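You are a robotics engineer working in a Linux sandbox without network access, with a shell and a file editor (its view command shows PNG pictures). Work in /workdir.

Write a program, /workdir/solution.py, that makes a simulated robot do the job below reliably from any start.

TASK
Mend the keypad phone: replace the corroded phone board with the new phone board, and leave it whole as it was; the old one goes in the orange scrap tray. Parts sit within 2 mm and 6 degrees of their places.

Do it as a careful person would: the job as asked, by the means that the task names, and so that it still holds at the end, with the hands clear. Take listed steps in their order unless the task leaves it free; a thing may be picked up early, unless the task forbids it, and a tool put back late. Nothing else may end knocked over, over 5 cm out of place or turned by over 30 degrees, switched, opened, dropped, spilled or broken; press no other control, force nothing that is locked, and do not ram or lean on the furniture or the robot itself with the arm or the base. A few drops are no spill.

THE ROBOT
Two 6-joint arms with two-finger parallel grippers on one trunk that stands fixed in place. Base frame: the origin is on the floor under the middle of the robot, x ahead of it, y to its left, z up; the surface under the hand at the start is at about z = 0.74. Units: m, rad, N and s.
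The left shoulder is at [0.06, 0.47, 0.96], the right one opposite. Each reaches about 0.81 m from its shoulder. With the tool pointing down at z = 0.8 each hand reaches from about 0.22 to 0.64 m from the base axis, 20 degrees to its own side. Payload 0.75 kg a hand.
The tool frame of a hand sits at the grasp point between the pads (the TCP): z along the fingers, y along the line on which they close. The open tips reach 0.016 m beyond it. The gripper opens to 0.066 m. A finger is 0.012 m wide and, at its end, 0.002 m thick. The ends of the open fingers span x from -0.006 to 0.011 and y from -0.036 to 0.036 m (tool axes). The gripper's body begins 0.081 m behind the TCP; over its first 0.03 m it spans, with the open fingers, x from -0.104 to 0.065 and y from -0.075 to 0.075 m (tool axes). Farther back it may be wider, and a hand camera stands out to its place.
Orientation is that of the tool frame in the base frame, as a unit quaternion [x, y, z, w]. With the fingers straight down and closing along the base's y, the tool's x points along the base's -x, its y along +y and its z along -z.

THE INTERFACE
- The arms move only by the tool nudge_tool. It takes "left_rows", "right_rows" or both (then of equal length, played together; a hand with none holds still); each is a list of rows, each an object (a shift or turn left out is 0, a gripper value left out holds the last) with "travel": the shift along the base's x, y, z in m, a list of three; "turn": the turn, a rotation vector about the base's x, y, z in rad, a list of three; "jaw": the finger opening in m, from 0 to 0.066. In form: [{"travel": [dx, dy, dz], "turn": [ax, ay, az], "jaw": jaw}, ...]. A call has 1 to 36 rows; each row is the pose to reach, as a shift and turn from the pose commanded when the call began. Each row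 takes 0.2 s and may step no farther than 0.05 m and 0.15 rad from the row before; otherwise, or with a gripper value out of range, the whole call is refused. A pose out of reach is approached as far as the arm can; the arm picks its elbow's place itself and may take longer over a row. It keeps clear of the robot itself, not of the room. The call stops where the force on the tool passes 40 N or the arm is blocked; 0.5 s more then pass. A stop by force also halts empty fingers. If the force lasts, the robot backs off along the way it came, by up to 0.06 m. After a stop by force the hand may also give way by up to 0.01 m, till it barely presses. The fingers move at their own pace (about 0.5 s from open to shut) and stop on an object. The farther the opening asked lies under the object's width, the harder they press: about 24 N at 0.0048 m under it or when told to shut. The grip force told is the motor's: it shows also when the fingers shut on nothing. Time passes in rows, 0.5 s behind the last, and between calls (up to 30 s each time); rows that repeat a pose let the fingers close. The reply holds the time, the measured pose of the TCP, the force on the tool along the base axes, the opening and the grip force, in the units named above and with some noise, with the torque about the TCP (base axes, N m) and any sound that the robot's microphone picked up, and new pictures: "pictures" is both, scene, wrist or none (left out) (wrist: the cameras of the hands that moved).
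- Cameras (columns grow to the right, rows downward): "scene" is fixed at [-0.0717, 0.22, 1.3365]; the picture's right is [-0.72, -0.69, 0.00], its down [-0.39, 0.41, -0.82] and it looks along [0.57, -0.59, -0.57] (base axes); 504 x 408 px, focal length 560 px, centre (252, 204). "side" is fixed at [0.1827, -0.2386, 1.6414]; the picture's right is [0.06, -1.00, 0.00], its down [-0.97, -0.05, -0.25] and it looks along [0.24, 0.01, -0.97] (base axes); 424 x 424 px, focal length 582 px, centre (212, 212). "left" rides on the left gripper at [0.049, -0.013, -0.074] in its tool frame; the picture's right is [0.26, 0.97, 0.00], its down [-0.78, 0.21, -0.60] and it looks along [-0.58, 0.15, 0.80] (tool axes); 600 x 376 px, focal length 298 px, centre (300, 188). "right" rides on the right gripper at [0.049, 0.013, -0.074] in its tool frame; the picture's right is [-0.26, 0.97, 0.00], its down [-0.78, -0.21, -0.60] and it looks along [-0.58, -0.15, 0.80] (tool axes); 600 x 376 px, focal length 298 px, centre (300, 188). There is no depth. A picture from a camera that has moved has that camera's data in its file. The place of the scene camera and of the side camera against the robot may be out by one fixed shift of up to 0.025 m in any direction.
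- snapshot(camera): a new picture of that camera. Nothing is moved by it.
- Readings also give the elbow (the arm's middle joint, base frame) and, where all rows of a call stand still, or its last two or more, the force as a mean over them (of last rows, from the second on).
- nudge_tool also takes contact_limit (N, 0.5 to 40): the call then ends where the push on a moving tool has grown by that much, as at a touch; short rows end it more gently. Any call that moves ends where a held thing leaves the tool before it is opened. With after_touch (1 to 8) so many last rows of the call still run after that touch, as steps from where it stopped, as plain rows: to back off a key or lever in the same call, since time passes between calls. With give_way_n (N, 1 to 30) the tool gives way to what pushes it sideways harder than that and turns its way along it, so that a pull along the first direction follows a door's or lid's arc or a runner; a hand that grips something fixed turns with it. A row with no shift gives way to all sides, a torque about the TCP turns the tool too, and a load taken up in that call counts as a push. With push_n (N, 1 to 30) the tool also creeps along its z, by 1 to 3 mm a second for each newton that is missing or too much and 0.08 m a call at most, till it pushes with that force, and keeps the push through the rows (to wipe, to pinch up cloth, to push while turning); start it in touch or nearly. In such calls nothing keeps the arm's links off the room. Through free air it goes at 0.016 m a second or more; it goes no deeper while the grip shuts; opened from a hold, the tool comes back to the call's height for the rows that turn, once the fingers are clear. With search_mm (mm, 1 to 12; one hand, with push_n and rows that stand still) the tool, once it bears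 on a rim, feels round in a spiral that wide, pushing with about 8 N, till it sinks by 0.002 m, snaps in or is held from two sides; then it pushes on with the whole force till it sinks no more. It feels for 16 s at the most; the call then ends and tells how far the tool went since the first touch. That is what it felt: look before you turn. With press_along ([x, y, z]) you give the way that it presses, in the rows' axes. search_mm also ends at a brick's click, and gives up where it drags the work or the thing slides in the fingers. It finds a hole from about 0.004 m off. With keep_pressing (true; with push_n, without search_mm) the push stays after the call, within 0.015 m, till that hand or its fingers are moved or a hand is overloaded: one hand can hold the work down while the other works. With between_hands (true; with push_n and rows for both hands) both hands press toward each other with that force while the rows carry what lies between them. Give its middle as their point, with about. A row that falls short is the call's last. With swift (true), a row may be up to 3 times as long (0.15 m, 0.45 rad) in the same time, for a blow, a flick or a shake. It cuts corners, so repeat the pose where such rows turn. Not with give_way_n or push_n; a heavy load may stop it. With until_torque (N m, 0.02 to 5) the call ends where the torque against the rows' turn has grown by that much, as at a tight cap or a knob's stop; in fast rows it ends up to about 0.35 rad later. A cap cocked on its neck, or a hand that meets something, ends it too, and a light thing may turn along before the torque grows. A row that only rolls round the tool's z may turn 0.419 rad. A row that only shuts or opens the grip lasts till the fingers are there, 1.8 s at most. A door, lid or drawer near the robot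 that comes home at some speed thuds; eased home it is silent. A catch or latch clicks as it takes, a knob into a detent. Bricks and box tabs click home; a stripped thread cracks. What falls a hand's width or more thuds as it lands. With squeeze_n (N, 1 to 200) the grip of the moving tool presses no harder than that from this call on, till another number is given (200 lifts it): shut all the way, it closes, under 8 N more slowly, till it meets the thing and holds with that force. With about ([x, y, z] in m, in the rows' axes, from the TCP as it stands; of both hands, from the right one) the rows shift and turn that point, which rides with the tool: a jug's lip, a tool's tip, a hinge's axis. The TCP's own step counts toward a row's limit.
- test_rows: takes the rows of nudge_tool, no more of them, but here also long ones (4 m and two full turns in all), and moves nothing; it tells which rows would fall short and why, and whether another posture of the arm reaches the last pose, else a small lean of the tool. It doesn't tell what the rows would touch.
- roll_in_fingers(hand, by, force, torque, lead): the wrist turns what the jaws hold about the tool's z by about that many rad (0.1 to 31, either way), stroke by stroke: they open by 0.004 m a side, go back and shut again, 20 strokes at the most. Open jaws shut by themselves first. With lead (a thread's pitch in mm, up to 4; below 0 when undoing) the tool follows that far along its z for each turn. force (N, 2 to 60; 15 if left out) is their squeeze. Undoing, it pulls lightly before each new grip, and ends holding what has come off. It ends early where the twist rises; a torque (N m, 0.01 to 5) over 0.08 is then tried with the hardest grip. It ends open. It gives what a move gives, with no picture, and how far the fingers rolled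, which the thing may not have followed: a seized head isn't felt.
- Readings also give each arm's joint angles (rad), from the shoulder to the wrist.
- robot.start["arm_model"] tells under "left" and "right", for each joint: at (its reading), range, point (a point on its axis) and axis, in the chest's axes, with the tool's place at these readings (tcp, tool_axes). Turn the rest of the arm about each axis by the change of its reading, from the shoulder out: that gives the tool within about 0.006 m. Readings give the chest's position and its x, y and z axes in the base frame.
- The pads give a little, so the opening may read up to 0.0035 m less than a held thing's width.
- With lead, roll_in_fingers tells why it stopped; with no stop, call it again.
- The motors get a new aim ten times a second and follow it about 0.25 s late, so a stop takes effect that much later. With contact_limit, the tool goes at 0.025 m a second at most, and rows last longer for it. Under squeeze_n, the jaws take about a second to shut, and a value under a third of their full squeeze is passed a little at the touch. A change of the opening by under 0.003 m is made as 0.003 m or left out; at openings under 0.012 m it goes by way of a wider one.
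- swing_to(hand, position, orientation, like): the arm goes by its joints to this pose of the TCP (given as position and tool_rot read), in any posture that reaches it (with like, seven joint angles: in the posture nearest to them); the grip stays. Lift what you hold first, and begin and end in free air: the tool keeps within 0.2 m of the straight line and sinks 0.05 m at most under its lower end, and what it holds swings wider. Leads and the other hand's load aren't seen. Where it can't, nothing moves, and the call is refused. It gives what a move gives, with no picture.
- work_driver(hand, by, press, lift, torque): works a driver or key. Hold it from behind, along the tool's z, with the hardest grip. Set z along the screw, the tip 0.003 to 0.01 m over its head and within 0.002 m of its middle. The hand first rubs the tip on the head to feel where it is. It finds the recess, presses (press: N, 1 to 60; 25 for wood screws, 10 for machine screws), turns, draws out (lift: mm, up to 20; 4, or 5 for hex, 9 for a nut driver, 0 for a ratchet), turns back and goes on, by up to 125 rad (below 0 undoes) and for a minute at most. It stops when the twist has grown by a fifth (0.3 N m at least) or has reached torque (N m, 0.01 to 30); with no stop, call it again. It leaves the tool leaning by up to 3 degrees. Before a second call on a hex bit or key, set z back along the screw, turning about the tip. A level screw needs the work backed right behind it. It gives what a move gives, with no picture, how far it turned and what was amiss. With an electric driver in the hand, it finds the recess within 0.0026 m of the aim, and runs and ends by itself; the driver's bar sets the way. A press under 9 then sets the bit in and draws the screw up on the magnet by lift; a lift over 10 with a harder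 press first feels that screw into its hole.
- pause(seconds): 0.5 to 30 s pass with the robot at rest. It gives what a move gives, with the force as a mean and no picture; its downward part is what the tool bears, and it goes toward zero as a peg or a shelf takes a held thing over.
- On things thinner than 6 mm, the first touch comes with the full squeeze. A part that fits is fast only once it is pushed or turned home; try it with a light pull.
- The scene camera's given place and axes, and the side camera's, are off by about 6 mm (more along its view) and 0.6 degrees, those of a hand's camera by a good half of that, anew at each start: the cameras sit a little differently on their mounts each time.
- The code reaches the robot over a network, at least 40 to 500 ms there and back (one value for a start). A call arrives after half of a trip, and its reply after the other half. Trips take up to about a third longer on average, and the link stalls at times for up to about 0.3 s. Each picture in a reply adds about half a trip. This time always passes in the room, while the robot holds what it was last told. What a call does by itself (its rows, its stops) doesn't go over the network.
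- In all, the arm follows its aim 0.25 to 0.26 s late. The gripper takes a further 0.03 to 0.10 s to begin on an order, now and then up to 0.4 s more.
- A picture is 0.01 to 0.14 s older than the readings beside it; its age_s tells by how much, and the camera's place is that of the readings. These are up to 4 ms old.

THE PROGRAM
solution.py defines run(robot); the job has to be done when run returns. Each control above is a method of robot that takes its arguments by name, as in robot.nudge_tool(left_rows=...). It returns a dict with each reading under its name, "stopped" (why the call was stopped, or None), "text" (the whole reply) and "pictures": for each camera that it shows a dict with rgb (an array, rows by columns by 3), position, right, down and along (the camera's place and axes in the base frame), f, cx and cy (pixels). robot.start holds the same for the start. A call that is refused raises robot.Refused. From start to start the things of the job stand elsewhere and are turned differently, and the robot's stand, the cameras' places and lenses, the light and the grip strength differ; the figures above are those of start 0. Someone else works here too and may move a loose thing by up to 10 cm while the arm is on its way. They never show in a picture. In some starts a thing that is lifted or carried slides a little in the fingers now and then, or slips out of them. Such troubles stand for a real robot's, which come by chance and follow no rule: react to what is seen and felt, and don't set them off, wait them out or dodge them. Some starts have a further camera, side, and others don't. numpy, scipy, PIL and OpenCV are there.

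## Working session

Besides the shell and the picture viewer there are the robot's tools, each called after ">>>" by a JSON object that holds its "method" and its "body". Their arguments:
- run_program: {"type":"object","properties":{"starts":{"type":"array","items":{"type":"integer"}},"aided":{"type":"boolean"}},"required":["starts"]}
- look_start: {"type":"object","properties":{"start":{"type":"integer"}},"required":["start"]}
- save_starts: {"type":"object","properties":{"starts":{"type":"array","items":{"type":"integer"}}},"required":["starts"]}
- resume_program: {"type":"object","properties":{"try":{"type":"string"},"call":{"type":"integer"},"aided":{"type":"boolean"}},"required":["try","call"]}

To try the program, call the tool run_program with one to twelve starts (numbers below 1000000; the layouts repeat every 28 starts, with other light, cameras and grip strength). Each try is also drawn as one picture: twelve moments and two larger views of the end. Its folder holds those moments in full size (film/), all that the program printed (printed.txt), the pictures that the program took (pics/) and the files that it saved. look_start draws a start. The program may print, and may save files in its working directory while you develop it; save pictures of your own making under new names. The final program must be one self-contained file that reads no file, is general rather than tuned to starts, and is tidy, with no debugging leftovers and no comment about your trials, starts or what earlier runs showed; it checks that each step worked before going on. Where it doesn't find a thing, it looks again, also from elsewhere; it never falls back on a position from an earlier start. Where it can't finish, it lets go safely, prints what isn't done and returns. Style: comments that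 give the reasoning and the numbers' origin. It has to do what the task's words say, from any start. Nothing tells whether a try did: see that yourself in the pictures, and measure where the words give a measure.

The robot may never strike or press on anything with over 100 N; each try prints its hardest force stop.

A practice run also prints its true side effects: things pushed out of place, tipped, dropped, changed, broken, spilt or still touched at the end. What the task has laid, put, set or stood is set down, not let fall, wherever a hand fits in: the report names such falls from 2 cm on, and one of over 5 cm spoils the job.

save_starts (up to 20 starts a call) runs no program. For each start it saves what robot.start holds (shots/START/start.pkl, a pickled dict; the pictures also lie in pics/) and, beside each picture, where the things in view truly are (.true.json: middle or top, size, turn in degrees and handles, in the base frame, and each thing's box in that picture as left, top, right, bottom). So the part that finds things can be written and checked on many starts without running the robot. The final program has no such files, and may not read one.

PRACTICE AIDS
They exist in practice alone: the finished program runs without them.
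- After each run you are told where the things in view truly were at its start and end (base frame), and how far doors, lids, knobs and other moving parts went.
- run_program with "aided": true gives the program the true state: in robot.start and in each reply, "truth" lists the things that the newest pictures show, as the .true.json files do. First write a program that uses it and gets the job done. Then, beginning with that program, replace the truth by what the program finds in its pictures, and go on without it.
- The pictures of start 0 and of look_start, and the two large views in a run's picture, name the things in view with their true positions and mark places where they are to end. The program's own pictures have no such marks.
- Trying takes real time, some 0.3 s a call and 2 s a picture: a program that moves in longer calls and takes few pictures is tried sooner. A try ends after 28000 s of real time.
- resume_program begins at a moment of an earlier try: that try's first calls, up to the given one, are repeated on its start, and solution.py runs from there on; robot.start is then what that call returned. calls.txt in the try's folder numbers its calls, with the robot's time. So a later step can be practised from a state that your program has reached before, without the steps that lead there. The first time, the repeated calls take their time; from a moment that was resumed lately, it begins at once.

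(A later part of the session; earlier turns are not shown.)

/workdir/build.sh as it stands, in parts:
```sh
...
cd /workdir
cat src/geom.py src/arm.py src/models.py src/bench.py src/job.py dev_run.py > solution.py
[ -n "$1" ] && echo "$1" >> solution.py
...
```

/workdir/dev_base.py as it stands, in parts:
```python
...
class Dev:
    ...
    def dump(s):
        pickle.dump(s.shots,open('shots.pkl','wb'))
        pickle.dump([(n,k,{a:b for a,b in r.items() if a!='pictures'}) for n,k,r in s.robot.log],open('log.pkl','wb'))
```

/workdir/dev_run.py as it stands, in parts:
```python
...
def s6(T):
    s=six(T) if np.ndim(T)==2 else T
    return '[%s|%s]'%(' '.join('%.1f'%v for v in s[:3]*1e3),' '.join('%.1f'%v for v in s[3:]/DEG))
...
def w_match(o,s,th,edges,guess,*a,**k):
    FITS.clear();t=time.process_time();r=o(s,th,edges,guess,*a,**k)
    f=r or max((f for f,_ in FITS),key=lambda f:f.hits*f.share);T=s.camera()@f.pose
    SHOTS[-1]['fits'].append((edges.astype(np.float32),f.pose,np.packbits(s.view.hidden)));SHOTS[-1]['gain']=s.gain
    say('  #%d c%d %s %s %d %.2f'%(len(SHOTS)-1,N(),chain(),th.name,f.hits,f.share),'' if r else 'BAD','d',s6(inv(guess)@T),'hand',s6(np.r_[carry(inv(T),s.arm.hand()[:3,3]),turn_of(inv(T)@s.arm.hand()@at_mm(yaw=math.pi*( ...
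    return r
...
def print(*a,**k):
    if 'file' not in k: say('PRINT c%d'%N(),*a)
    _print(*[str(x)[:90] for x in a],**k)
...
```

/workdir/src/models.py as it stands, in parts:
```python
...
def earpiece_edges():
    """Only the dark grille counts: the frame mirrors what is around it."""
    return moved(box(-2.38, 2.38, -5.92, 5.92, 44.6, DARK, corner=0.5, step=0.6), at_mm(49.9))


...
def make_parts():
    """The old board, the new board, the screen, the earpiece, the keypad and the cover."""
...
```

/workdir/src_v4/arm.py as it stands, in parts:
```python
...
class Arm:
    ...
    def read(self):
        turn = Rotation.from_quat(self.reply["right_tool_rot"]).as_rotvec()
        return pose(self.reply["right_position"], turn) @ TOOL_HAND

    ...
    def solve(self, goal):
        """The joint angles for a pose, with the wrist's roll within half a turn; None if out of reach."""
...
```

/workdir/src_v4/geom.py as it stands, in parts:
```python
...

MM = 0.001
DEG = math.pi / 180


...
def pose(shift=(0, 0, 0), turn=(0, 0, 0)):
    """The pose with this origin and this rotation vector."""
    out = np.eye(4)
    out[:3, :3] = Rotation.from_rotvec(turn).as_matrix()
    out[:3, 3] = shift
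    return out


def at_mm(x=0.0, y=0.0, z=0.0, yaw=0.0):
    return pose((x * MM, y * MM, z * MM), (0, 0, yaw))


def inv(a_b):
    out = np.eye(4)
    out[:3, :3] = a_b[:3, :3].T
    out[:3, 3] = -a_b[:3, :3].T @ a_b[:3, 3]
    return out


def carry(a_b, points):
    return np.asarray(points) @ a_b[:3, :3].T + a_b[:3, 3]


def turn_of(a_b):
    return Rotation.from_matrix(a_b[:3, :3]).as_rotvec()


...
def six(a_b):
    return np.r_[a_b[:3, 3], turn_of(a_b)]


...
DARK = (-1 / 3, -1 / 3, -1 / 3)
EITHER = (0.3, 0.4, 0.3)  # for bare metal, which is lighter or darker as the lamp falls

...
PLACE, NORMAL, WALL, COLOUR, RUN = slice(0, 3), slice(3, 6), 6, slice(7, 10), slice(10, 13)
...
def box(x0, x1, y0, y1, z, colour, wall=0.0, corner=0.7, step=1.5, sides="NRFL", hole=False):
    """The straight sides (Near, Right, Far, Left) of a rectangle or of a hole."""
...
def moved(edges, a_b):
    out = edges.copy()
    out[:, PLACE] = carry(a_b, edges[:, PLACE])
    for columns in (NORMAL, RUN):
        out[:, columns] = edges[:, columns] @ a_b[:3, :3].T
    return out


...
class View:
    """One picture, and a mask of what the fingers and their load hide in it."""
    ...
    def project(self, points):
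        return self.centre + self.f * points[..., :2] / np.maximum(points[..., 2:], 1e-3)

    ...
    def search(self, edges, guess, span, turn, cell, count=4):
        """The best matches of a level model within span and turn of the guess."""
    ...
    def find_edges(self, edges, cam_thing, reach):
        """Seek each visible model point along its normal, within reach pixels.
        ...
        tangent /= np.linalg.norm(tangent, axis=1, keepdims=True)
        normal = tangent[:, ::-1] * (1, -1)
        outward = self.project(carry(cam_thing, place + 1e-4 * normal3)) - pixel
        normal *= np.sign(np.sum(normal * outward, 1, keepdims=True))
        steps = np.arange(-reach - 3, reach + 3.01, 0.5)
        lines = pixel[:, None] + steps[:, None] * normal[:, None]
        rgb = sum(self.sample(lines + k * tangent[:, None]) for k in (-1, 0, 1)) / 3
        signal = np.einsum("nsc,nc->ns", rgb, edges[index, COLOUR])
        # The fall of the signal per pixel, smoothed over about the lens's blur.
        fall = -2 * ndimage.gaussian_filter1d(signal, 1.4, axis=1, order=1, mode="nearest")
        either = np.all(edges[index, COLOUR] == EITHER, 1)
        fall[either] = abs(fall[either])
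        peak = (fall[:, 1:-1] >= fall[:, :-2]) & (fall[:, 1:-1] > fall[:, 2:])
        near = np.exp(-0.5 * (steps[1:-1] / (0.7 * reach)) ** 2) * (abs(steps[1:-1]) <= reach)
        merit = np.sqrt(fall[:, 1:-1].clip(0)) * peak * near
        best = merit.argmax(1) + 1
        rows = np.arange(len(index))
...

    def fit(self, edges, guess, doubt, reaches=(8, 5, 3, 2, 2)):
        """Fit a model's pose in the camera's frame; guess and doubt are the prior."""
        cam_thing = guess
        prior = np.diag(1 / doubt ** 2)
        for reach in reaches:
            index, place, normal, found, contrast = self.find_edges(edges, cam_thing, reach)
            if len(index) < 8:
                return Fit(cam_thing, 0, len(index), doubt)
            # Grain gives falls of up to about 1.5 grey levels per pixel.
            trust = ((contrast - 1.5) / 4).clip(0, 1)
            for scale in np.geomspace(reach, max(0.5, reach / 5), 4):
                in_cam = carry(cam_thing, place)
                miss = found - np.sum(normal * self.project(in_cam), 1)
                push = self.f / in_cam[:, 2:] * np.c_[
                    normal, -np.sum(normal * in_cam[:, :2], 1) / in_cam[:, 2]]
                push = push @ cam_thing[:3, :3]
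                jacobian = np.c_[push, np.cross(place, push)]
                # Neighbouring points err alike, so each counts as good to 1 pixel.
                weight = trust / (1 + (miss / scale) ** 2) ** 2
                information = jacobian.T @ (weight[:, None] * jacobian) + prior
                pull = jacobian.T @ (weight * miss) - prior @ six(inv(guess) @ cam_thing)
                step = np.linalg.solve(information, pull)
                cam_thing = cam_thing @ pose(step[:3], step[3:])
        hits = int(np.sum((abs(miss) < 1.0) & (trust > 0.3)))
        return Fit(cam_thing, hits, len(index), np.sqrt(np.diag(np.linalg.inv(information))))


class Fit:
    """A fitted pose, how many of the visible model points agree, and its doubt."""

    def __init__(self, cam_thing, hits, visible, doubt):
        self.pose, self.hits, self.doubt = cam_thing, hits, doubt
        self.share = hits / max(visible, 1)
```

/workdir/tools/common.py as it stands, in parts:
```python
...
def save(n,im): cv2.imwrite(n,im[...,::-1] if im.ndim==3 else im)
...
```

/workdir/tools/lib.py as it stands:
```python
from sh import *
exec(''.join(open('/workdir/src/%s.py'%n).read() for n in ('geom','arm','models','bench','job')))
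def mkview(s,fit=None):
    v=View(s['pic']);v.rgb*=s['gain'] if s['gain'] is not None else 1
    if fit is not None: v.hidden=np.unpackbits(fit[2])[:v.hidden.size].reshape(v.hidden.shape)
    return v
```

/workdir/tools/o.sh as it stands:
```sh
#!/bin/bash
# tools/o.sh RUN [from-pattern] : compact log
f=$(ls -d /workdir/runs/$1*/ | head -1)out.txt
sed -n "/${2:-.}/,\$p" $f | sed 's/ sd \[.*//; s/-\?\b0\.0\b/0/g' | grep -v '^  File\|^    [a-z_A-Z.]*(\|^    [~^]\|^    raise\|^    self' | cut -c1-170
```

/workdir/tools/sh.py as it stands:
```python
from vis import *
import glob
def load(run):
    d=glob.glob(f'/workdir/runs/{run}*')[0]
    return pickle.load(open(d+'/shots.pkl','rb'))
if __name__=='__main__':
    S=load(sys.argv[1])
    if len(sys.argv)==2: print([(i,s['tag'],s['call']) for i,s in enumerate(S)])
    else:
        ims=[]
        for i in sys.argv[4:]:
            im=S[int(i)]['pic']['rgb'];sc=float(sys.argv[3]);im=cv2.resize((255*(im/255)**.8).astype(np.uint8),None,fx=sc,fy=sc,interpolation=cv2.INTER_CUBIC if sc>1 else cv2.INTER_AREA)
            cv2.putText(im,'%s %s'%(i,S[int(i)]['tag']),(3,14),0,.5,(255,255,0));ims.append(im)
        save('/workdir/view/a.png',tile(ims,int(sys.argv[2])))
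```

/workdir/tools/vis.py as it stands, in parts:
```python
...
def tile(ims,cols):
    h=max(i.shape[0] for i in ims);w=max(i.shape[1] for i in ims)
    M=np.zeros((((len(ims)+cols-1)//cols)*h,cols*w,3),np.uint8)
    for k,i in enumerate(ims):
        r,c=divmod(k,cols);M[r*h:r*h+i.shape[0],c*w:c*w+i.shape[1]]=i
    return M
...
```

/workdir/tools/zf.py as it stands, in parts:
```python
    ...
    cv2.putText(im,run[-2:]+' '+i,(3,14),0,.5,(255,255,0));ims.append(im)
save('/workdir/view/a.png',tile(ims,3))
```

```bash
cd /workdir/tools; python3 - <<'EOF'
from lib import *
ims=[]
for run,idx in (('039_start20',(14,15)),('039_start25',(36,38)),('039_start26',(48,49)),('039_start27',(100,101))):
    S=load(run)
    for i in idx:
        s=S[i];v=mkview(s);im=(255*(v.rgb.clip(0,255)/255)**.7).astype(np.uint8).copy()
        cv2.putText(im,'%s %s %s'%(run[-2:],i,s['tag']),(3,14),0,.5,(255,255,0));ims.append(im)
save('/workdir/view/a.png',tile(ims,2))
EOF
cd ..; tools/o.sh 039_start26 "DROP new" | sed -n 10,24p | cut -c1-140;  tools/o.sh 039_start27 "DROP front" | sed -n 14,30p | cut -c1-140
```

```text
  #47 c283 measure<spot<seek_around new board 269 0.96  d [4.3 63.3 3.5|-24.5 1.0 -2.8] hand [-2.4 -110.3 86.8|24.4 -1.2 3.3]
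  HOLD new board 1 [] [0.3 61.8 4.4|-24.2 1.1 -2.9]
    move c284 travel<visit<locate [-19.2 65.8 -38.8|0.1 0 -3.4] err [-0.2 0.5 -1.5|0.5 0.3 0.1] b -0.6 w 65.9
    move c285 travel<visit<locate [0.2 -0.5 -18.5|-0.5 -0.3 -0.1] err [-1.0 -2.9 -2.0|-0.2 0.2 0.1] b 0.8 w 65.9
  #48 c286 measure<spot<visit new board 239 0.96  d [1.0 -3.9 1.4|-0.1 -0.5 -1.0] hand [-26.4 -25.8 55.6|24.3 0.4 0.9]
    move c287 grip<pick<remove [2.1 4.6 -51.7|-24.3 1.2 -0.9] err [-1.1 -1.6 0.5|-0.1 -0.9 -1.0] b 3.5 w 51.5
  #49 c288 measure<sight<grip new board 254 0.99  d [-0.9 -1.5 -0.3|1.0 -0.8 -0.7] hand [-25.0 -0.4 10.9|-1.1 0.3 -0.6]
PRINT c290 the hand bears on something
    jaws c292 [0 0 0|0 0 0] w 51.8 g 0 b 3.9
    move c293 travel<recover [0 0 53.7|0 0 0] err [-1.7 -1.0 -6.0|-0.5 0.7 0.1] b -1.8 w 51.8
    move c294 travel<recover [1.7 1.0 6.0|24.1 -1.4 0.1] err [-0.4 1.2 -1.6|-0.2 0.6 1.2] b 0 w 51.8
    move c295 travel<seek_around<seek [0 0 61.6|0 0 0] err [-0.5 -0.5 0|0.1 0 0.1] b -1.4 w 51.8
    move c296 travel<seek_around<seek [0.5 0.5 0|0.1 -0.6 -0.1] err [-1.1 -1.7 -1.4|0 0 0] b 0 w 65.9
  #50 c297 measure<spot<seek_around new board 237 0.98 BAD d [0.1 2.5 5.1|-24.0 -0.1 0.3] hand [-25.8 -48.8 112.9|24.0 -0.1 0.8]
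  #50 c297 measure<spot<seek_around new board 235 0.97 BAD d [0.2 2.5 -5.8|-24.4 -0.7 0.3] hand [-24.7 -49.1 111.9|24.4 0.5 0.8]
  #98 c533 measure<spot<seek_around front cover 124 1.00 BAD d [0.7 -27.4 4.7|12.6 -0.4 -0.5] hand [-42.6 119.8 97.3|-13.2 1.1 0.3]
  #98 c533 measure<spot<seek_around front cover 124 1.00 BAD d [-0.1 -25.9 -4.6|13.6 0.9 -1.2] hand [-45.7 118.5 92.1|-14.1 -0.3 1.1]
  #98 c533 measure<spot<seek_around front cover 85 0.71 BAD d [-6.3 -16.8 0.2|-6.2 4.0 -1.6] hand [-44.1 74.5 92.3|5.7 -3.4 1.5]
    move c534 travel<seek_around<seek [5.6 -140.5 -0.9|0.6 -0.6 0] err [-1.0 -1.8 -0.7|0.8 -0.4 -0.4] b 0.1 w 65.8
  #99 c535 measure<spot<seek_around front cover 192 1.00  d [-4.2 -29.8 7.2|12.7 1.0 -0.4] hand [-39.4 -17.5 123.0|-12.0 -1.5 0]
  HOLD front cover 2 [] [-17.0 -145.1 12.5|12.7 1.0 -0.4]
    move c536 travel<visit<locate [61.2 45.8 -39.3|-0.7 0.4 0.2] err [1.4 0.5 0.3|0 0 0.3] b -0.5 w 65.8
    move c537 travel<visit<locate [-1.4 -0.5 -20.3|0 0 -0.3] err [-0.8 -0.4 -0.7|-0.2 0.1 -0.1] b 0.2 w 65.8
  #100 c538 measure<spot<visit front cover 107 1.00  d [1.7 0.8 -1.9|1.1 -1.2 0.3] hand [22.7 12.4 57.1|-13.9 0.3 -0.2]
    move c539 grip<pick<remove [2.5 -1.5 -45.7|13.9 0 0.1] err [0.4 0.6 0.6|0.1 0.1 -0.2] b 0.9 w 60.8
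  #101 c540 measure<sight<grip front cover 121 1.00  d [-3.2 -0.5 -2.0|0.4 0.7 0.2] hand [28.5 1.3 15.8|-0.3 -0.7 -0.3]
    settle 1 calls [3.5 0.2 4.9|-0.3 -0.6 -0.5] -> [0.9 0.2 1.2|-0.1 -0.1 0] b -0.8
    move c542 grip<pick<remove [-1.1 2.2 -10.5|0.1 0.1 0] err [1.7 -0.9 5.9|-0.1 -0.1 -0.7] b 9.2 w 60.7
PRINT c542 the hand bears on something
    jaws c544 [0.3 -0.1 -0.1|0 -0.1 0] w 60.7 g 0.1 b 2.0
    move c545 travel<recover [0 0 53.6|0 0 0] err [-1.0 0.4 -2.0|0.1 0.2 0.3] b -1.5 w 60.8
    move c546 travel<recover [1.0 -0.4 2.0|-14.2 -0.8 -0.2] err [0 0.5 -1.3|0 -0.2 0.3] b -0.5 w 60.8
```

View /workdir/view/a.png

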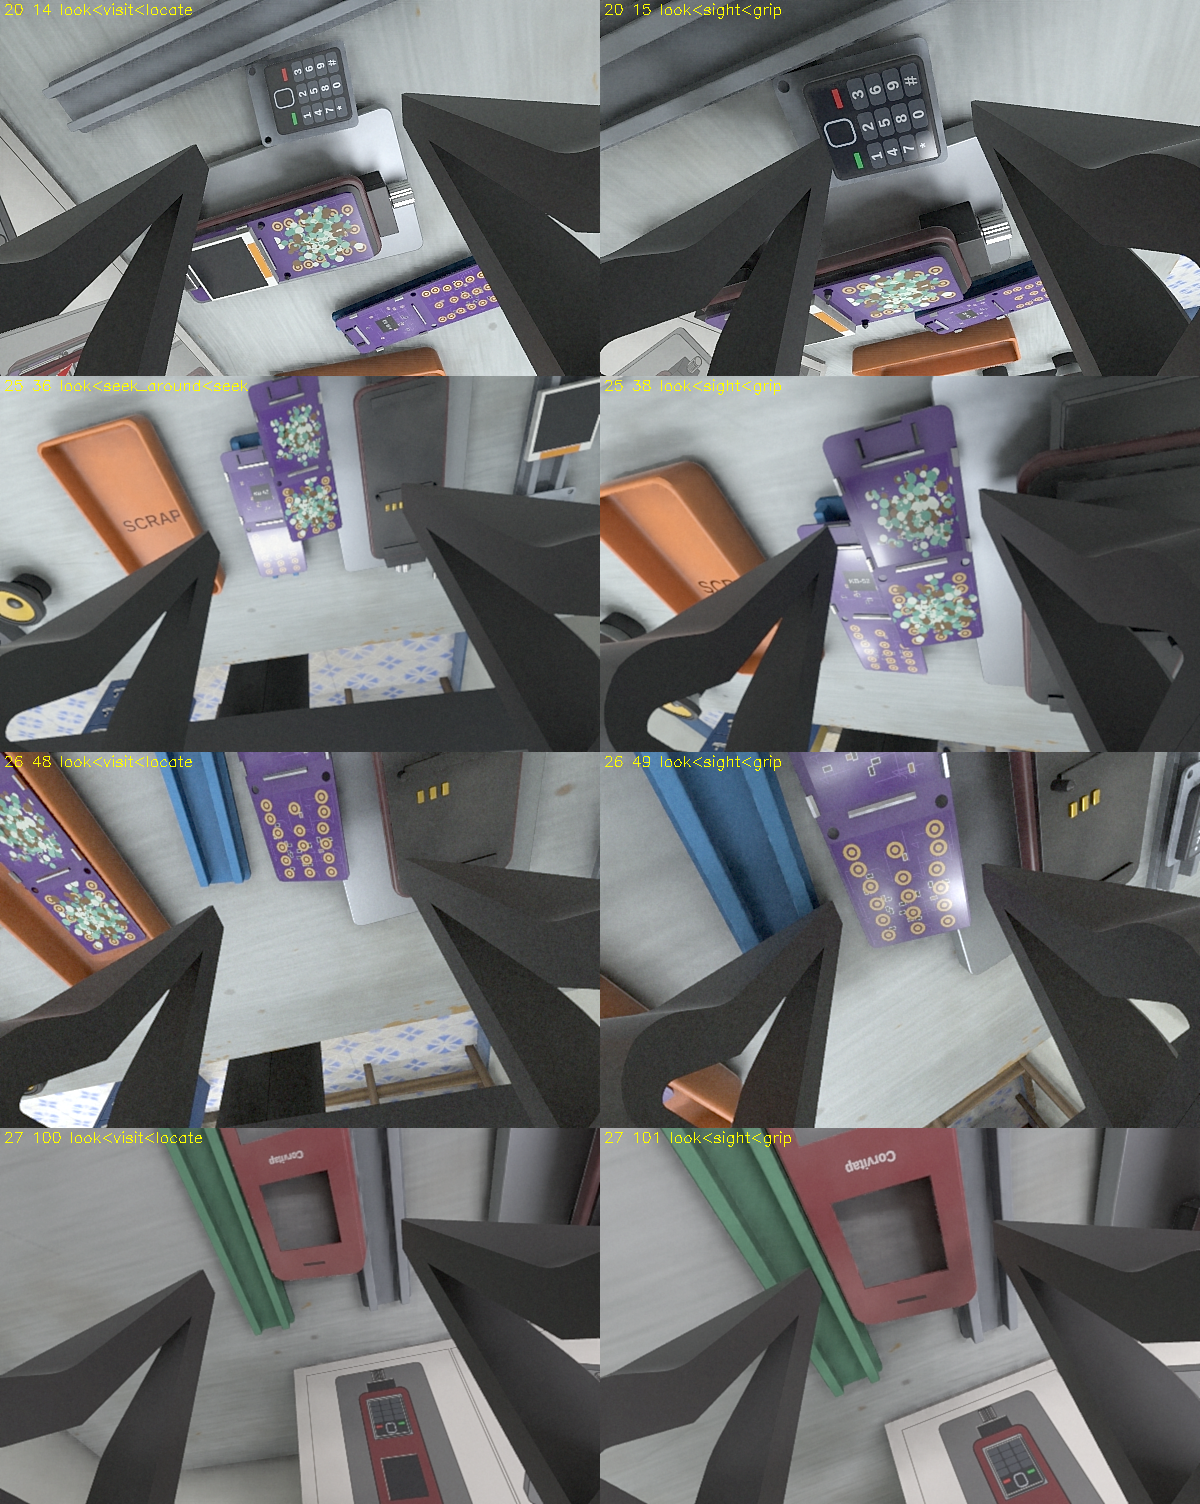

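```bash
cd /workdir
cat tools/lib.py; cd tools; cat > ear_set.py <<'EOF'
from lib import *
import glob,pickle
out=[]
for d in sorted(glob.glob('/workdir/runs/0[23]*_start*')):
    run=d.split('/')[-1]
    if run<'022': continue
    try: S=load(run)
    except Exception as e: continue
    for i,s in enumerate(S):
        if 'seek' in s['tag'] or not s['fits']: continue
        fs=[f for f in s['fits'] if len(f[0])==48]
        if not fs: continue
        if run=='037_start21' and i>20: continue
        if run=='038_start21' and i==22: continue
        f=fs[0];v=mkview(s,f)
        c=v.project(f[1][:3,3]).astype(int);x0,y0=max(c[0]-70,0),max(c[1]-70,0)
        out.append(dict(run=run,i=i,tag=s['tag'],rgb=v.rgb[y0:y0+140,x0:x0+140].copy(),hid=v.hidden[y0:y0+140,x0:x0+140].copy(),f=v.f,c=v.centre-(x0,y0),pose=f[1]))
pickle.dump(out,open('/workdir/view/ear.pkl','wb'));print(len(out))
EOF
python3 ear_set.py
```

```text
from sh import *
exec(''.join(open('/workdir/src/%s.py'%n).read() for n in ('geom','arm','models','bench','job')))
def mkview(s,fit=None):
    v=View(s['pic']);v.rgb*=s['gain'] if s['gain'] is not None else 1
    if fit is not None: v.hidden=np.unpackbits(fit[2])[:v.hidden.size].reshape(v.hidden.shape)
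    return v
629
```

```bash
cd /workdir; python3 - <<'EOF'
p='src/geom.py'; s=open(p).read()
s=s.replace('''    def fit(self, edges, guess, doubt, reaches=(8, 5, 3, 2, 2)):
        """Fit a model's pose in the camera's frame; guess and doubt are the prior."""
''','''    def fit(self, edges, guess, doubt, reaches=(8, 5, 3, 2, 2), slack=1.0):
        """Fit a model's pose in the camera's frame.

        guess and doubt are the prior; a point agrees if it is within slack pixels of its edge.
        """
''')
s=s.replace("max(0.5, reach / 5), 4):","max(slack - 0.5, reach / 5), 4):")
s=s.replace("(abs(miss) < 1.0) & (trust","(abs(miss) < slack) & (trust")
open(p,'w').write(s)
EOF
cd tools; cat > ear_test.py <<'EOF'
from lib import *
import pickle
D=pickle.load(open('/workdir/view/ear.pkl','rb'));E=make_parts()[3].edges
def mk(d):
    v=View(dict(rgb=d['rgb'],f=d['f'],cx=d['c'][0],cy=d['c'][1]));v.hidden=d['hid'];return v
doubt=np.r_[2*MM,2*MM,.05*MM,.1*DEG,.1*DEG,2*DEG]
def old(v,g): return v.fit(E,g,doubt,reaches=(6,4,3,2,2))
def best(fs): return max(fs,key=lambda f:f.hits*f.share)
def sl(v,g): return float(np.clip(0.5*MM*v.f/np.linalg.norm(g[:3,3]),1,1.6))
def a(v,g): return v.fit(E,g,doubt,reaches=(6,4,3,2,2),slack=sl(v,g))
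def b(v,g): return best([v.fit(E,g,doubt,reaches=r,slack=sl(v,g)) for r in ((6,4,3,2,2),(3,2,2))])
def c(v,g):
    f=a(v,g)
    return best([f]+[v.fit(E,pose(f.pose[:3,3]+g[:3,0]*dx*MM,turn_of(g)),doubt,reaches=(3,2,2),slack=sl(v,g)) for dx in (-0.7,0,0.7)])
def d_(v,g):
    px=np.linalg.norm(g[:3,3])/v.f
    return best([a(v,g)]+[v.fit(E,s,doubt,reaches=(3,2,2),slack=sl(v,g)) for s in v.search(E,g,3*MM,5*DEG,1.5*px,2)])
if __name__=='__main__':
  for fn in (old,a,b,c,d_):
    rng=np.random.default_rng(1);sh=[];sp=[];bad=set()
    for d in D:
        v=mk(d);fs=[]
        for k in range(2):
            g=d['pose']@at_mm(*rng.uniform(-1.2,1.2,2),0,rng.uniform(-3,3)*DEG);fs.append(fn(v,g))
        sh+=[f.share for f in fs];sp.append(abs(six(inv(fs[0].pose)@fs[1].pose))[[0,1,5]]/(MM,MM,DEG))
        if min(f.share for f in fs)<.85: bad.add((d['run'][1:3]+'_'+d['run'][9:],d['i']))
    sh=np.array(sh);print(fn.__name__,'<.85',(sh<.85).sum(),'<.92',(sh<.92).sum(),'of',len(sh),'spread 99/max',np.percentile(sp,99,axis=0).round(2),np.max(sp,0).round(2),sorted(bad)[:14] if len(bad)<20 else len(bad))
EOF
python3 ear_test.py
```

```text
old <.85 87 <.92 129 of 1258 spread 99/max [0.12 0.89 3.98] [5.01 2.3  4.85] 47
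a <.85 73 <.92 114 of 1258 spread 99/max [0.11 0.81 3.44] [5.01 2.3  4.85] 39
b <.85 69 <.92 111 of 1258 spread 99/max [0.11 0.23 3.44] [5.01 2.3  4.85] 38
c <.85 66 <.92 108 of 1258 spread 99/max [0.11 0.74 3.44] [5.07 2.69 4.85] 37
d_ <.85 62 <.92 104 of 1258 spread 99/max [0.1  0.36 3.89] [0.22 3.28 7.18] 33
```

```bash
cd /workdir/tools; cat > ear_t2.py <<'EOF'
from ear_test import *
rng=np.random.default_rng(1);bad=[]
for d in D:
    v=mk(d);fs=[d_(v,d['pose']@at_mm(*rng.uniform(-1.2,1.2,2),0,rng.uniform(-3,3)*DEG)) for k in range(2)]
    f=min(fs,key=lambda f:f.share)
    if f.share<.9: bad.append((d,f))
import collections
print(collections.Counter((d['run'],) for d,f in bad))
ims=[]
for d,f in bad[::max(1,len(bad)//24)][:24]:
    v=mk(d);c=np.round(v.project(f.pose[:3,3]));h=30;sc=3.5
    im=cv2.getRectSubPix((255*(v.rgb.clip(0,255)/255)**.7).astype(np.uint8),(2*h+1,2*h+1),tuple(map(float,c)))
    im=cv2.resize(im,None,fx=sc,fy=sc,interpolation=cv2.INTER_CUBIC)
    idx,pl,n,fo,cc=v.find_edges(E,f.pose,2)
    if len(idx):
        px=v.project(carry(f.pose,pl));m=fo-np.sum(n*px,1)
        for p,mm,k in zip(px,m,cc): cv2.circle(im,tuple(int(x) for x in (p-c+h)*sc),1,(0,255,0) if abs(mm)<1.4 and k>2.7 else (255,0,255),-1)
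    cv2.putText(im,'%s %d %.2f'%(d['run'][1:3]+'_'+d['run'][9:],d['i'],f.share),(3,14),0,.45,(255,255,0));cv2.putText(im,d['tag'][5:],(3,28),0,.4,(255,255,0));ims.append(im)
save('/workdir/view/a.png',tile(ims,6))
EOF
python3 ear_t2.py
```

```text
Counter({('024_start14',): 25, ('039_start22',): 6, ('023_start9',): 4, ('037_start22',): 4, ('023_start7',): 2, ('037_start19',): 2, ('022_start1',): 1, ('024_start11',): 1, ('024_start16',): 1, ('027_start13',): 1, ('028_start13',): 1, ('039_start19',): 1, ('039_start23',): 1})
```

View /workdir/view/a.png

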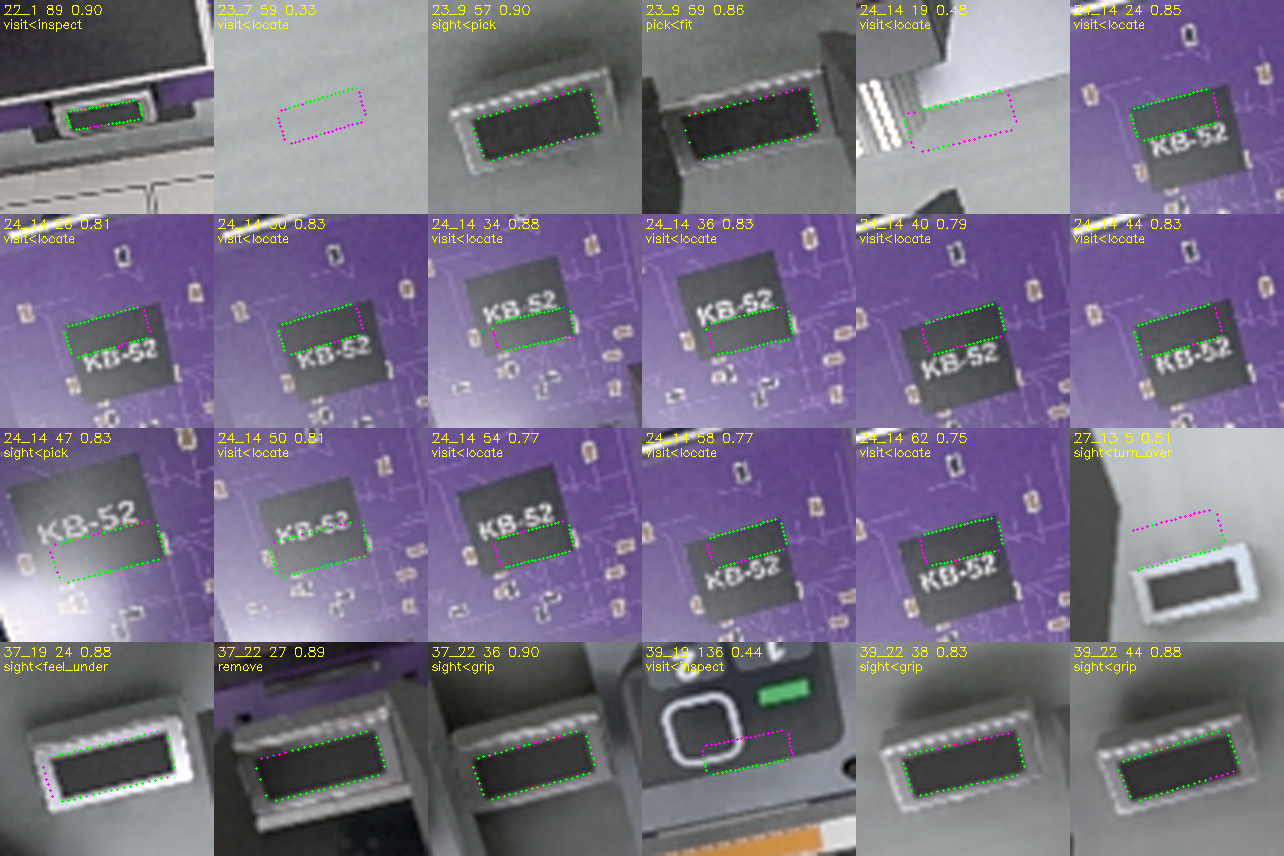

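```bash
cd /workdir; python3 - <<'EOF'
p='src/geom.py'; s=open(p).read()
s=s.replace('''EITHER = (0.3''','''BLACK = (-0.3, -0.4, -0.3)  # as DARK, but of two edges close together the darker one counts
EITHER = (0.3''')
s=s.replace('''        # The fall of the signal per pixel,''','''        black = np.all(edges[index, COLOUR] == BLACK, 1)
        signal[black] = np.maximum(signal[black], CLIP[0] * signal[black].max(1, keepdims=True) - CLIP[1])
        # The fall of the signal per pixel,''')
s=s.replace("MM = 0.001\n","MM = 0.001\nCLIP=[2,10]\n")
open(p,'w').write(s)
p='src/models.py'; s=open(p).read()
s=s.replace("5.92, 44.6, DARK,","5.92, 44.6, BLACK,")
open(p,'w').write(s)
EOF
cd tools; cat > ear_t3.py <<'EOF'
from ear_test import *
import lib
neg=lambda d: d['run']=='024_start14' and d['i']>=19 or (d['run'],d['i']) in (('023_start7',59),('027_start13',5),('039_start19',136))
def ev(fn):
    rng=np.random.default_rng(1);sh=[];sp=[];bad=[];ns=[];sz=[]
    for d in D:
        v=mk(d);fs=[fn(v,d['pose']@at_mm(*rng.uniform(-1.2,1.2,2),0,rng.uniform(-3,3)*DEG)) for k in range(2)]
        if neg(d): ns+=[f.share for f in fs];continue
        sh+=[f.share for f in fs];sp.append(abs(six(inv(fs[0].pose)@fs[1].pose))[[0,1,5]]/(MM,MM,DEG))
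        if min(f.share for f in fs)<.87: bad.append('%s:%d'%(d['run'][1:3]+'_'+d['run'][9:],d['i']))
        idx,pl,n,fo,cc=v.find_edges(E,fs[0].pose,2);sz.append(np.median(fo-np.sum(n*v.project(carry(fs[0].pose,pl)),1)))
    sh=np.array(sh);print(CLIP,fn.__name__,'<.85',(sh<.85).sum(),'<.92',(sh<.92).sum(),'neg>=.85',(np.array(ns)>=.85).sum(),'spread',np.percentile(sp,99,axis=0).round(2),'size',np.percentile(sz,(2,50,98)).round(2),' '.join(bad[:10]))
for c in ((9,200),(3,10),(2.5,10),(2,10),(1.6,10)):
    CLIP[:]=c
    ev(a);ev(b)
EOF
python3 ear_t3.py
```

```text
[9, 200] a <.85 26 <.92 58 neg>=.85 9 spread [0.08 0.58 3.33] size [-0.55 -0.18  0.2 ] 23_5:72 23_5:75 23_7:57 23_9:20 23_9:59 24_11:96 28_13:7 37_19:31 37_19:32 37_22:31
[9, 200] b <.85 23 <.92 55 neg>=.85 10 spread [0.09 0.15 3.33] size [-0.55 -0.18  0.2 ] 23_5:72 23_7:57 23_9:20 23_9:59 24_11:96 28_13:7 37_19:31 37_19:32 37_22:31 37_22:32
[3, 10] a <.85 485 <.92 575 neg>=.85 8 spread [0.96 1.05 4.87] size [-0.99 -0.53  0.07] 22_1:21 22_1:60 22_2:15 22_2:16 22_2:17 22_2:18 22_2:19 22_2:20 22_2:53 22_2:54
[3, 10] b <.85 459 <.92 552 neg>=.85 9 spread [0.97 0.66 4.96] size [-1.02 -0.54  0.07] 22_1:21 22_1:60 22_2:15 22_2:16 22_2:17 22_2:18 22_2:19 22_2:20 22_2:53 22_2:54
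[2.5, 10] a <.85 642 <.92 723 neg>=.85 8 spread [1.07 1.01 5.39] size [-1.2  -0.54 -0.  ] 22_1:21 22_1:60 22_1:61 22_1:62 22_2:15 22_2:16 22_2:17 22_2:18 22_2:19 22_2:20
[2.5, 10] b <.85 613 <.92 698 neg>=.85 11 spread [1.09 0.84 5.36] size [-1.15 -0.57 -0.  ] 22_1:21 22_1:60 22_1:61 22_1:62 22_2:15 22_2:16 22_2:17 22_2:18 22_2:19 22_2:20
[2, 10] a <.85 797 <.92 854 neg>=.85 11 spread [1.19 2.56 5.17] size [-2.27 -0.58 -0.08] 22_1:15 22_1:21 22_1:22 22_1:56 22_1:57 22_1:58 22_1:59 22_1:60 22_1:61 22_1:62
[2, 10] b <.85 771 <.92 833 neg>=.85 11 spread [1.25 1.   5.13] size [-2.27 -0.59 -0.08] 22_1:15 22_1:21 22_1:22 22_1:56 22_1:57 22_1:58 22_1:59 22_1:60 22_1:61 22_1:62
[1.6, 10] a <.85 888 <.92 941 neg>=.85 11 spread [1.41 2.72 4.48] size [-2.33 -0.68 -0.1 ] 22_1:15 22_1:16 22_1:18 22_1:19 22_1:21 22_1:22 22_1:56 22_1:57 22_1:58 22_1:59
[1.6, 10] b <.85 868 <.92 924 neg>=.85 11 spread [1.3  1.14 4.45] size [-2.33 -0.69 -0.1 ] 22_1:15 22_1:16 22_1:18 22_1:21 22_1:22 22_1:56 22_1:57 22_1:58 22_1:59 22_1:60
```

```bash
cd /workdir; python3 - <<'EOF'
p='src/geom.py'; s=open(p).read()
s=s.replace("signal[black] = np.maximum(signal[black], CLIP[0] * signal[black].max(1, keepdims=True) - CLIP[1])","signal[black] = -CLIP[0] * np.log(CLIP[1] - signal[black]) if CLIP[0] else signal[black]")
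s=s.replace('''                push = self.f / in_cam''','''                miss -= np.clip(np.median(miss), -CLIP[2], CLIP[2])
                push = self.f / in_cam''')
s=s.replace("CLIP=[2,10]","CLIP=[2,10,0]")
open(p,'w').write(s)
EOF
cd tools; sed -i '/^for c in/,$d' ear_t3.py; sed -i "s/('039_start19',136))/('039_start19',136)) or d['run'][:3]=='037' and d['tag'].endswith('remove') and d['i']>26/" ear_t3.py; cat >> ear_t3.py <<'EOF'
if __name__=='__main__':
  for c in ((0,0,0),(0,0,.8),(80,10,0),(80,10,.8),(60,1,.8)):
    CLIP[:]=c
    ev(old);ev(b);ev(d_)
EOF
python3 ear_t3.py
```

```text
[0, 0, 0] old <.85 34 <.92 66 neg>=.85 24 spread [0.11 0.27 3.75] size [-0.5  -0.18  0.21] 23_5:72 23_5:75 23_7:57 23_9:59 24_11:21 24_11:66 24_11:96 28_13:6 28_13:7 37_19:31
[0, 0, 0] b <.85 20 <.92 50 neg>=.85 27 spread [0.08 0.11 3.33] size [-0.55 -0.19  0.22] 23_5:72 23_7:57 23_9:20 23_9:59 24_11:96 28_13:7 37_19:31 37_22:31 37_22:32 39_22:32
[0, 0, 0] d_ <.85 16 <.92 44 neg>=.85 31 spread [0.08 0.08 3.76] size [-0.55 -0.19  0.22] 23_7:57 23_9:59 24_11:96 28_13:7 37_22:32 39_22:32 39_22:38 39_22:41 39_22:53 39_23:179
[0, 0, 0.8] old <.85 13 <.92 42 neg>=.85 39 spread [0.03 0.31 3.21] size [-0.59 -0.2   0.3 ] 23_5:72 23_7:57 24_11:80 24_11:96 37_19:31 37_22:31 37_22:32 39_22:41 39_22:53 39_23:179
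[0, 0, 0.8] b <.85 9 <.92 24 neg>=.85 42 spread [0.02 0.07 2.87] size [-0.59 -0.2   0.29] 23_5:72 23_7:57 24_11:96 37_19:31 37_22:31 37_22:32 39_23:179
[0, 0, 0.8] d_ <.85 6 <.92 19 neg>=.85 49 spread [0.02 0.07 2.93] size [-0.59 -0.2   0.28] 23_7:57 37_22:32 39_23:179
[80, 10, 0] old <.85 403 <.92 494 neg>=.85 25 spread [0.45 0.37 5.32] size [-0.94 -0.4   0.02] 22_2:15 22_2:16 22_2:17 22_2:18 22_2:19 22_2:20 22_2:53 22_2:54 22_2:55 22_2:56
[80, 10, 0] b <.85 108 <.92 141 neg>=.85 28 spread [0.44 0.22 4.7 ] size [-0.95 -0.48  0.02] 22_2:20 22_2:53 22_2:54 22_2:55 22_2:56 22_2:58 22_2:59 23_10:19 23_7:57 23_8:16
[80, 10, 0] d_ <.85 98 <.92 133 neg>=.85 30 spread [0.47 2.47 5.1 ] size [-0.97 -0.49  0.02] 22_2:20 22_2:53 22_2:54 22_2:55 22_2:56 22_2:58 22_2:59 23_10:19 23_7:57 23_8:16
[80, 10, 0.8] old <.85 8 <.92 26 neg>=.85 43 spread [0.05 0.09 2.86] size [-1.06 -0.54  0.03] 23_7:57 24_11:80 24_11:96 28_13:7 37_22:32 39_23:179
[80, 10, 0.8] b <.85 7 <.92 10 neg>=.85 43 spread [0.02 0.07 2.62] size [-1.07 -0.54  0.04] 23_7:57 24_11:96 37_22:32 39_23:179
[80, 10, 0.8] d_ <.85 7 <.92 11 neg>=.85 47 spread [0.02 0.07 3.12] size [-1.07 -0.54  0.03] 23_7:57 24_11:96 37_22:32 39_23:179
[60, 1, 0.8] old <.85 7 <.92 27 neg>=.85 42 spread [0.05 0.08 2.86] size [-1.13 -0.59  0.02] 23_7:57 24_11:96 28_13:7 37_22:32 39_23:179
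[60, 1, 0.8] b <.85 6 <.92 10 neg>=.85 45 spread [0.02 0.08 2.62] size [-1.16 -0.59  0.02] 23_7:57 24_11:96 37_22:32 39_23:179
[60, 1, 0.8] d_ <.85 6 <.92 11 neg>=.85 47 spread [0.02 0.11 2.87] size [-1.16 -0.59  0.02] 23_7:57 24_11:96 37_22:32 39_23:179
```

```bash
cd /workdir; python3 - <<'EOF'
p='src/geom.py'; s=open(p).read()
s=s.replace("signal[black] = -CLIP[0] * np.log(CLIP[1] - signal[black]) if CLIP[0] else signal[black]","signal[black] = -80 * np.log(10 - signal[black])")
s=s.replace("CLIP=[2,10,0]\n","")
old=s[s.index("    def fit(self, edges, guess"):s.index("class Fit:")]
new='''    def fit(self, edges, guess, doubt, reaches=(8, 5, 3, 2, 2), bloom=1e-3):
        """Fit a model's pose in the camera's frame; guess and doubt are the prior.

        bloom is how far (pixels) glare may have moved all edges in or out alike.
        """
        cam_thing, swell = guess, 0.0
        prior = np.diag(1 / np.r_[doubt, bloom] ** 2)
        for reach in reaches:
            index, place, normal, found, contrast = self.find_edges(edges, cam_thing, reach)
            if len(index) < 8:
                return Fit(cam_thing, 0, len(index))
            # Grain gives falls of up to about 1.5 grey levels per pixel.
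            trust = ((contrast - 1.5) / 4).clip(0, 1)
            for scale in np.geomspace(reach, max(0.5 + bloom, reach / 5), 4):
                in_cam = carry(cam_thing, place)
                miss = found - np.sum(normal * self.project(in_cam), 1) - swell
                push = self.f / in_cam[:, 2:] * np.c_[
                    normal, -np.sum(normal * in_cam[:, :2], 1) / in_cam[:, 2]]
                push = push @ cam_thing[:3, :3]
                jacobian = np.c_[push, np.cross(place, push), np.ones(len(push))]
                # Neighbouring points err alike, so each counts as good to 1 pixel.
                weight = trust / (1 + (miss / scale) ** 2) ** 2
                information = jacobian.T @ (weight[:, None] * jacobian) + prior
                pull = jacobian.T @ (weight * miss) - prior @ np.r_[six(inv(guess) @ cam_thing), swell]
                step = np.linalg.solve(information, pull)
                cam_thing, swell = cam_thing @ pose(step[:3], step[3:6]), swell + step[6]
        return Fit(cam_thing, int(np.sum((abs(miss) < 1 + bloom) & (trust > 0.3))), len(index))


'''
s=s.replace(old,new)
s=s.replace('''    """A fitted pose, how many of the visible model points agree, and its doubt."""

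    def __init__(self, cam_thing, hits, visible, doubt):
        self.pose, self.hits, self.doubt = cam_thing, hits, doubt
''','''    """A fitted pose, and how many of the visible model points agree with it."""

    def __init__(self, cam_thing, hits, visible):
        self.pose, self.hits = cam_thing, hits
''')
open(p,'w').write(s)
p='dev_run.py'; s=open(p).read()
s=s.replace(",'sd',s6(f.doubt),",",'sd [',")
open(p,'w').write(s)
EOF
grep -n "\.doubt" src/*.py; cd tools; cat > ear_t4.py <<'EOF'
from lib import *
import pickle
D=pickle.load(open('/workdir/view/ear.pkl','rb'));E0=make_parts()[3].edges
def mk(d):
    v=View(dict(rgb=d['rgb'],f=d['f'],cx=d['c'][0],cy=d['c'][1]));v.hidden=d['hid'];return v
neg=lambda d: d['run']=='024_start14' and d['i']>=19 or (d['run'],d['i']) in (('023_start7',59),('027_start13',5),('039_start19',136),('023_start7',57),('024_start11',96),('037_start22',32),('039_start23',179)) or d['run'][:3]=='037' and d['tag'].endswith('remove') and d['i']>26
def best(fs): return max(fs,key=lambda f:f.hits*f.share)
def ev(shrink,bloom,free):
    E=moved(box(-2.38+shrink,2.38-shrink,-5.92+shrink,5.92-shrink,44.6,BLACK,corner=0.5-shrink,step=0.6),at_mm(49.9-50.7,0,-41.8))
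    doubt=np.r_[2*MM,2*MM,.05*MM,.1*DEG,.1*DEG,2*DEG] if not free else np.r_[free*MM,free*MM,20*MM,.1*DEG,.1*DEG,3*DEG]
    rng=np.random.default_rng(1);sh=[];sp=[];bad=[];ns=[];dz=[];dist=[]
    for d in D:
        v=mk(d);fs=[]
        for k in range(2):
            g=d['pose']@at_mm(*rng.uniform(-1.2,1.2,2),0,rng.uniform(-3,3)*DEG)
            if free: g[:3,3]*=1+rng.uniform(-8,8)*MM/np.linalg.norm(g[:3,3])
            fs.append(best([v.fit(E,g,doubt,reaches=r,bloom=bloom) for r in ((6,4,3,2,2),(3,2,2))]))
        if neg(d): ns+=[f.share for f in fs];continue
        sh+=[f.share for f in fs];sp.append(abs(six(inv(fs[0].pose)@fs[1].pose))[[0,1,5]]/(MM,MM,DEG));dz.append(six(inv(d['pose'])@fs[0].pose)[:3]/MM);dist.append(np.linalg.norm(d['pose'][:3,3]))
        if min(f.share for f in fs)<.87: bad.append('%s:%d'%(d['run'][1:3]+'_'+d['run'][9:],d['i']))
    sh=np.array(sh);dz=np.array(dz);far=np.array(dist)>.14
    print(shrink,bloom,free,'<.85',(sh<.85).sum(),'<.92',(sh<.92).sum(),'neg',(np.array(ns)>=.85).sum(),(np.array(ns)>=.9).sum(),'spread',np.percentile(sp,99,axis=0).round(2),'dz near',np.percentile(dz[~far,2],(3,50,97)).round(1),'far',np.percentile(dz[far,2],(3,50,97)).round(1),'dx',np.percentile(dz[~far,0],(3,50,97)).round(2),' '.join(bad[:6]))
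for a in ((0,.5,0),(.12,.5,0),(.12,.3,0),(.12,.001,3),(.12,.5,3),(.12,.5,10),(.12,.3,10)): ev(*a)
EOF
python3 ear_t4.py
```

```text
0 0.5 0 <.85 1 <.92 4 neg 53 22 spread [0.01 0.05 2.39] dz near [-0. -0.  0.] far [-0. -0.  0.] dx [-0.01  0.01  0.08] 23_8:104
0.12 0.5 0 <.85 0 <.92 2 neg 51 20 spread [0.01 0.05 2.41] dz near [-0.  0.  0.] far [-0. -0.  0.] dx [-0.    0.01  0.08] 
0.12 0.3 0 <.85 0 <.92 3 neg 43 20 spread [0.01 0.06 2.46] dz near [-0. -0.  0.] far [-0. -0.  0.] dx [-0.    0.01  0.08] 37_22:31
0.12 0.001 3 <.85 0 <.92 7 neg 43 26 spread [5.95 0.58 2.77] dz near [-5.5 -1.6  2.1] far [-7.8 -0.4  3.7] dx [-2.33 -0.76  1.02] 
0.12 0.5 3 <.85 2 <.92 6 neg 57 43 spread [5.94 1.02 1.5 ] dz near [-2.2  0.4  2.8] far [-3.6  0.1  4.1] dx [-0.98  0.21  1.42] 22_1:18 23_5:73
0.12 0.5 10 <.85 0 <.92 7 neg 61 49 spread [4.34 0.72 1.52] dz near [-4.3  0.4  2.5] far [-2.3  0.1  3.3] dx [-1.97  0.19  1.23] 
0.12 0.3 10 <.85 0 <.92 11 neg 59 57 spread [3.46 0.45 1.55] dz near [-4.3 -0.3  2.4] far [-3.8 -0.   2.3] dx [-1.97 -0.13  1.01] 
```

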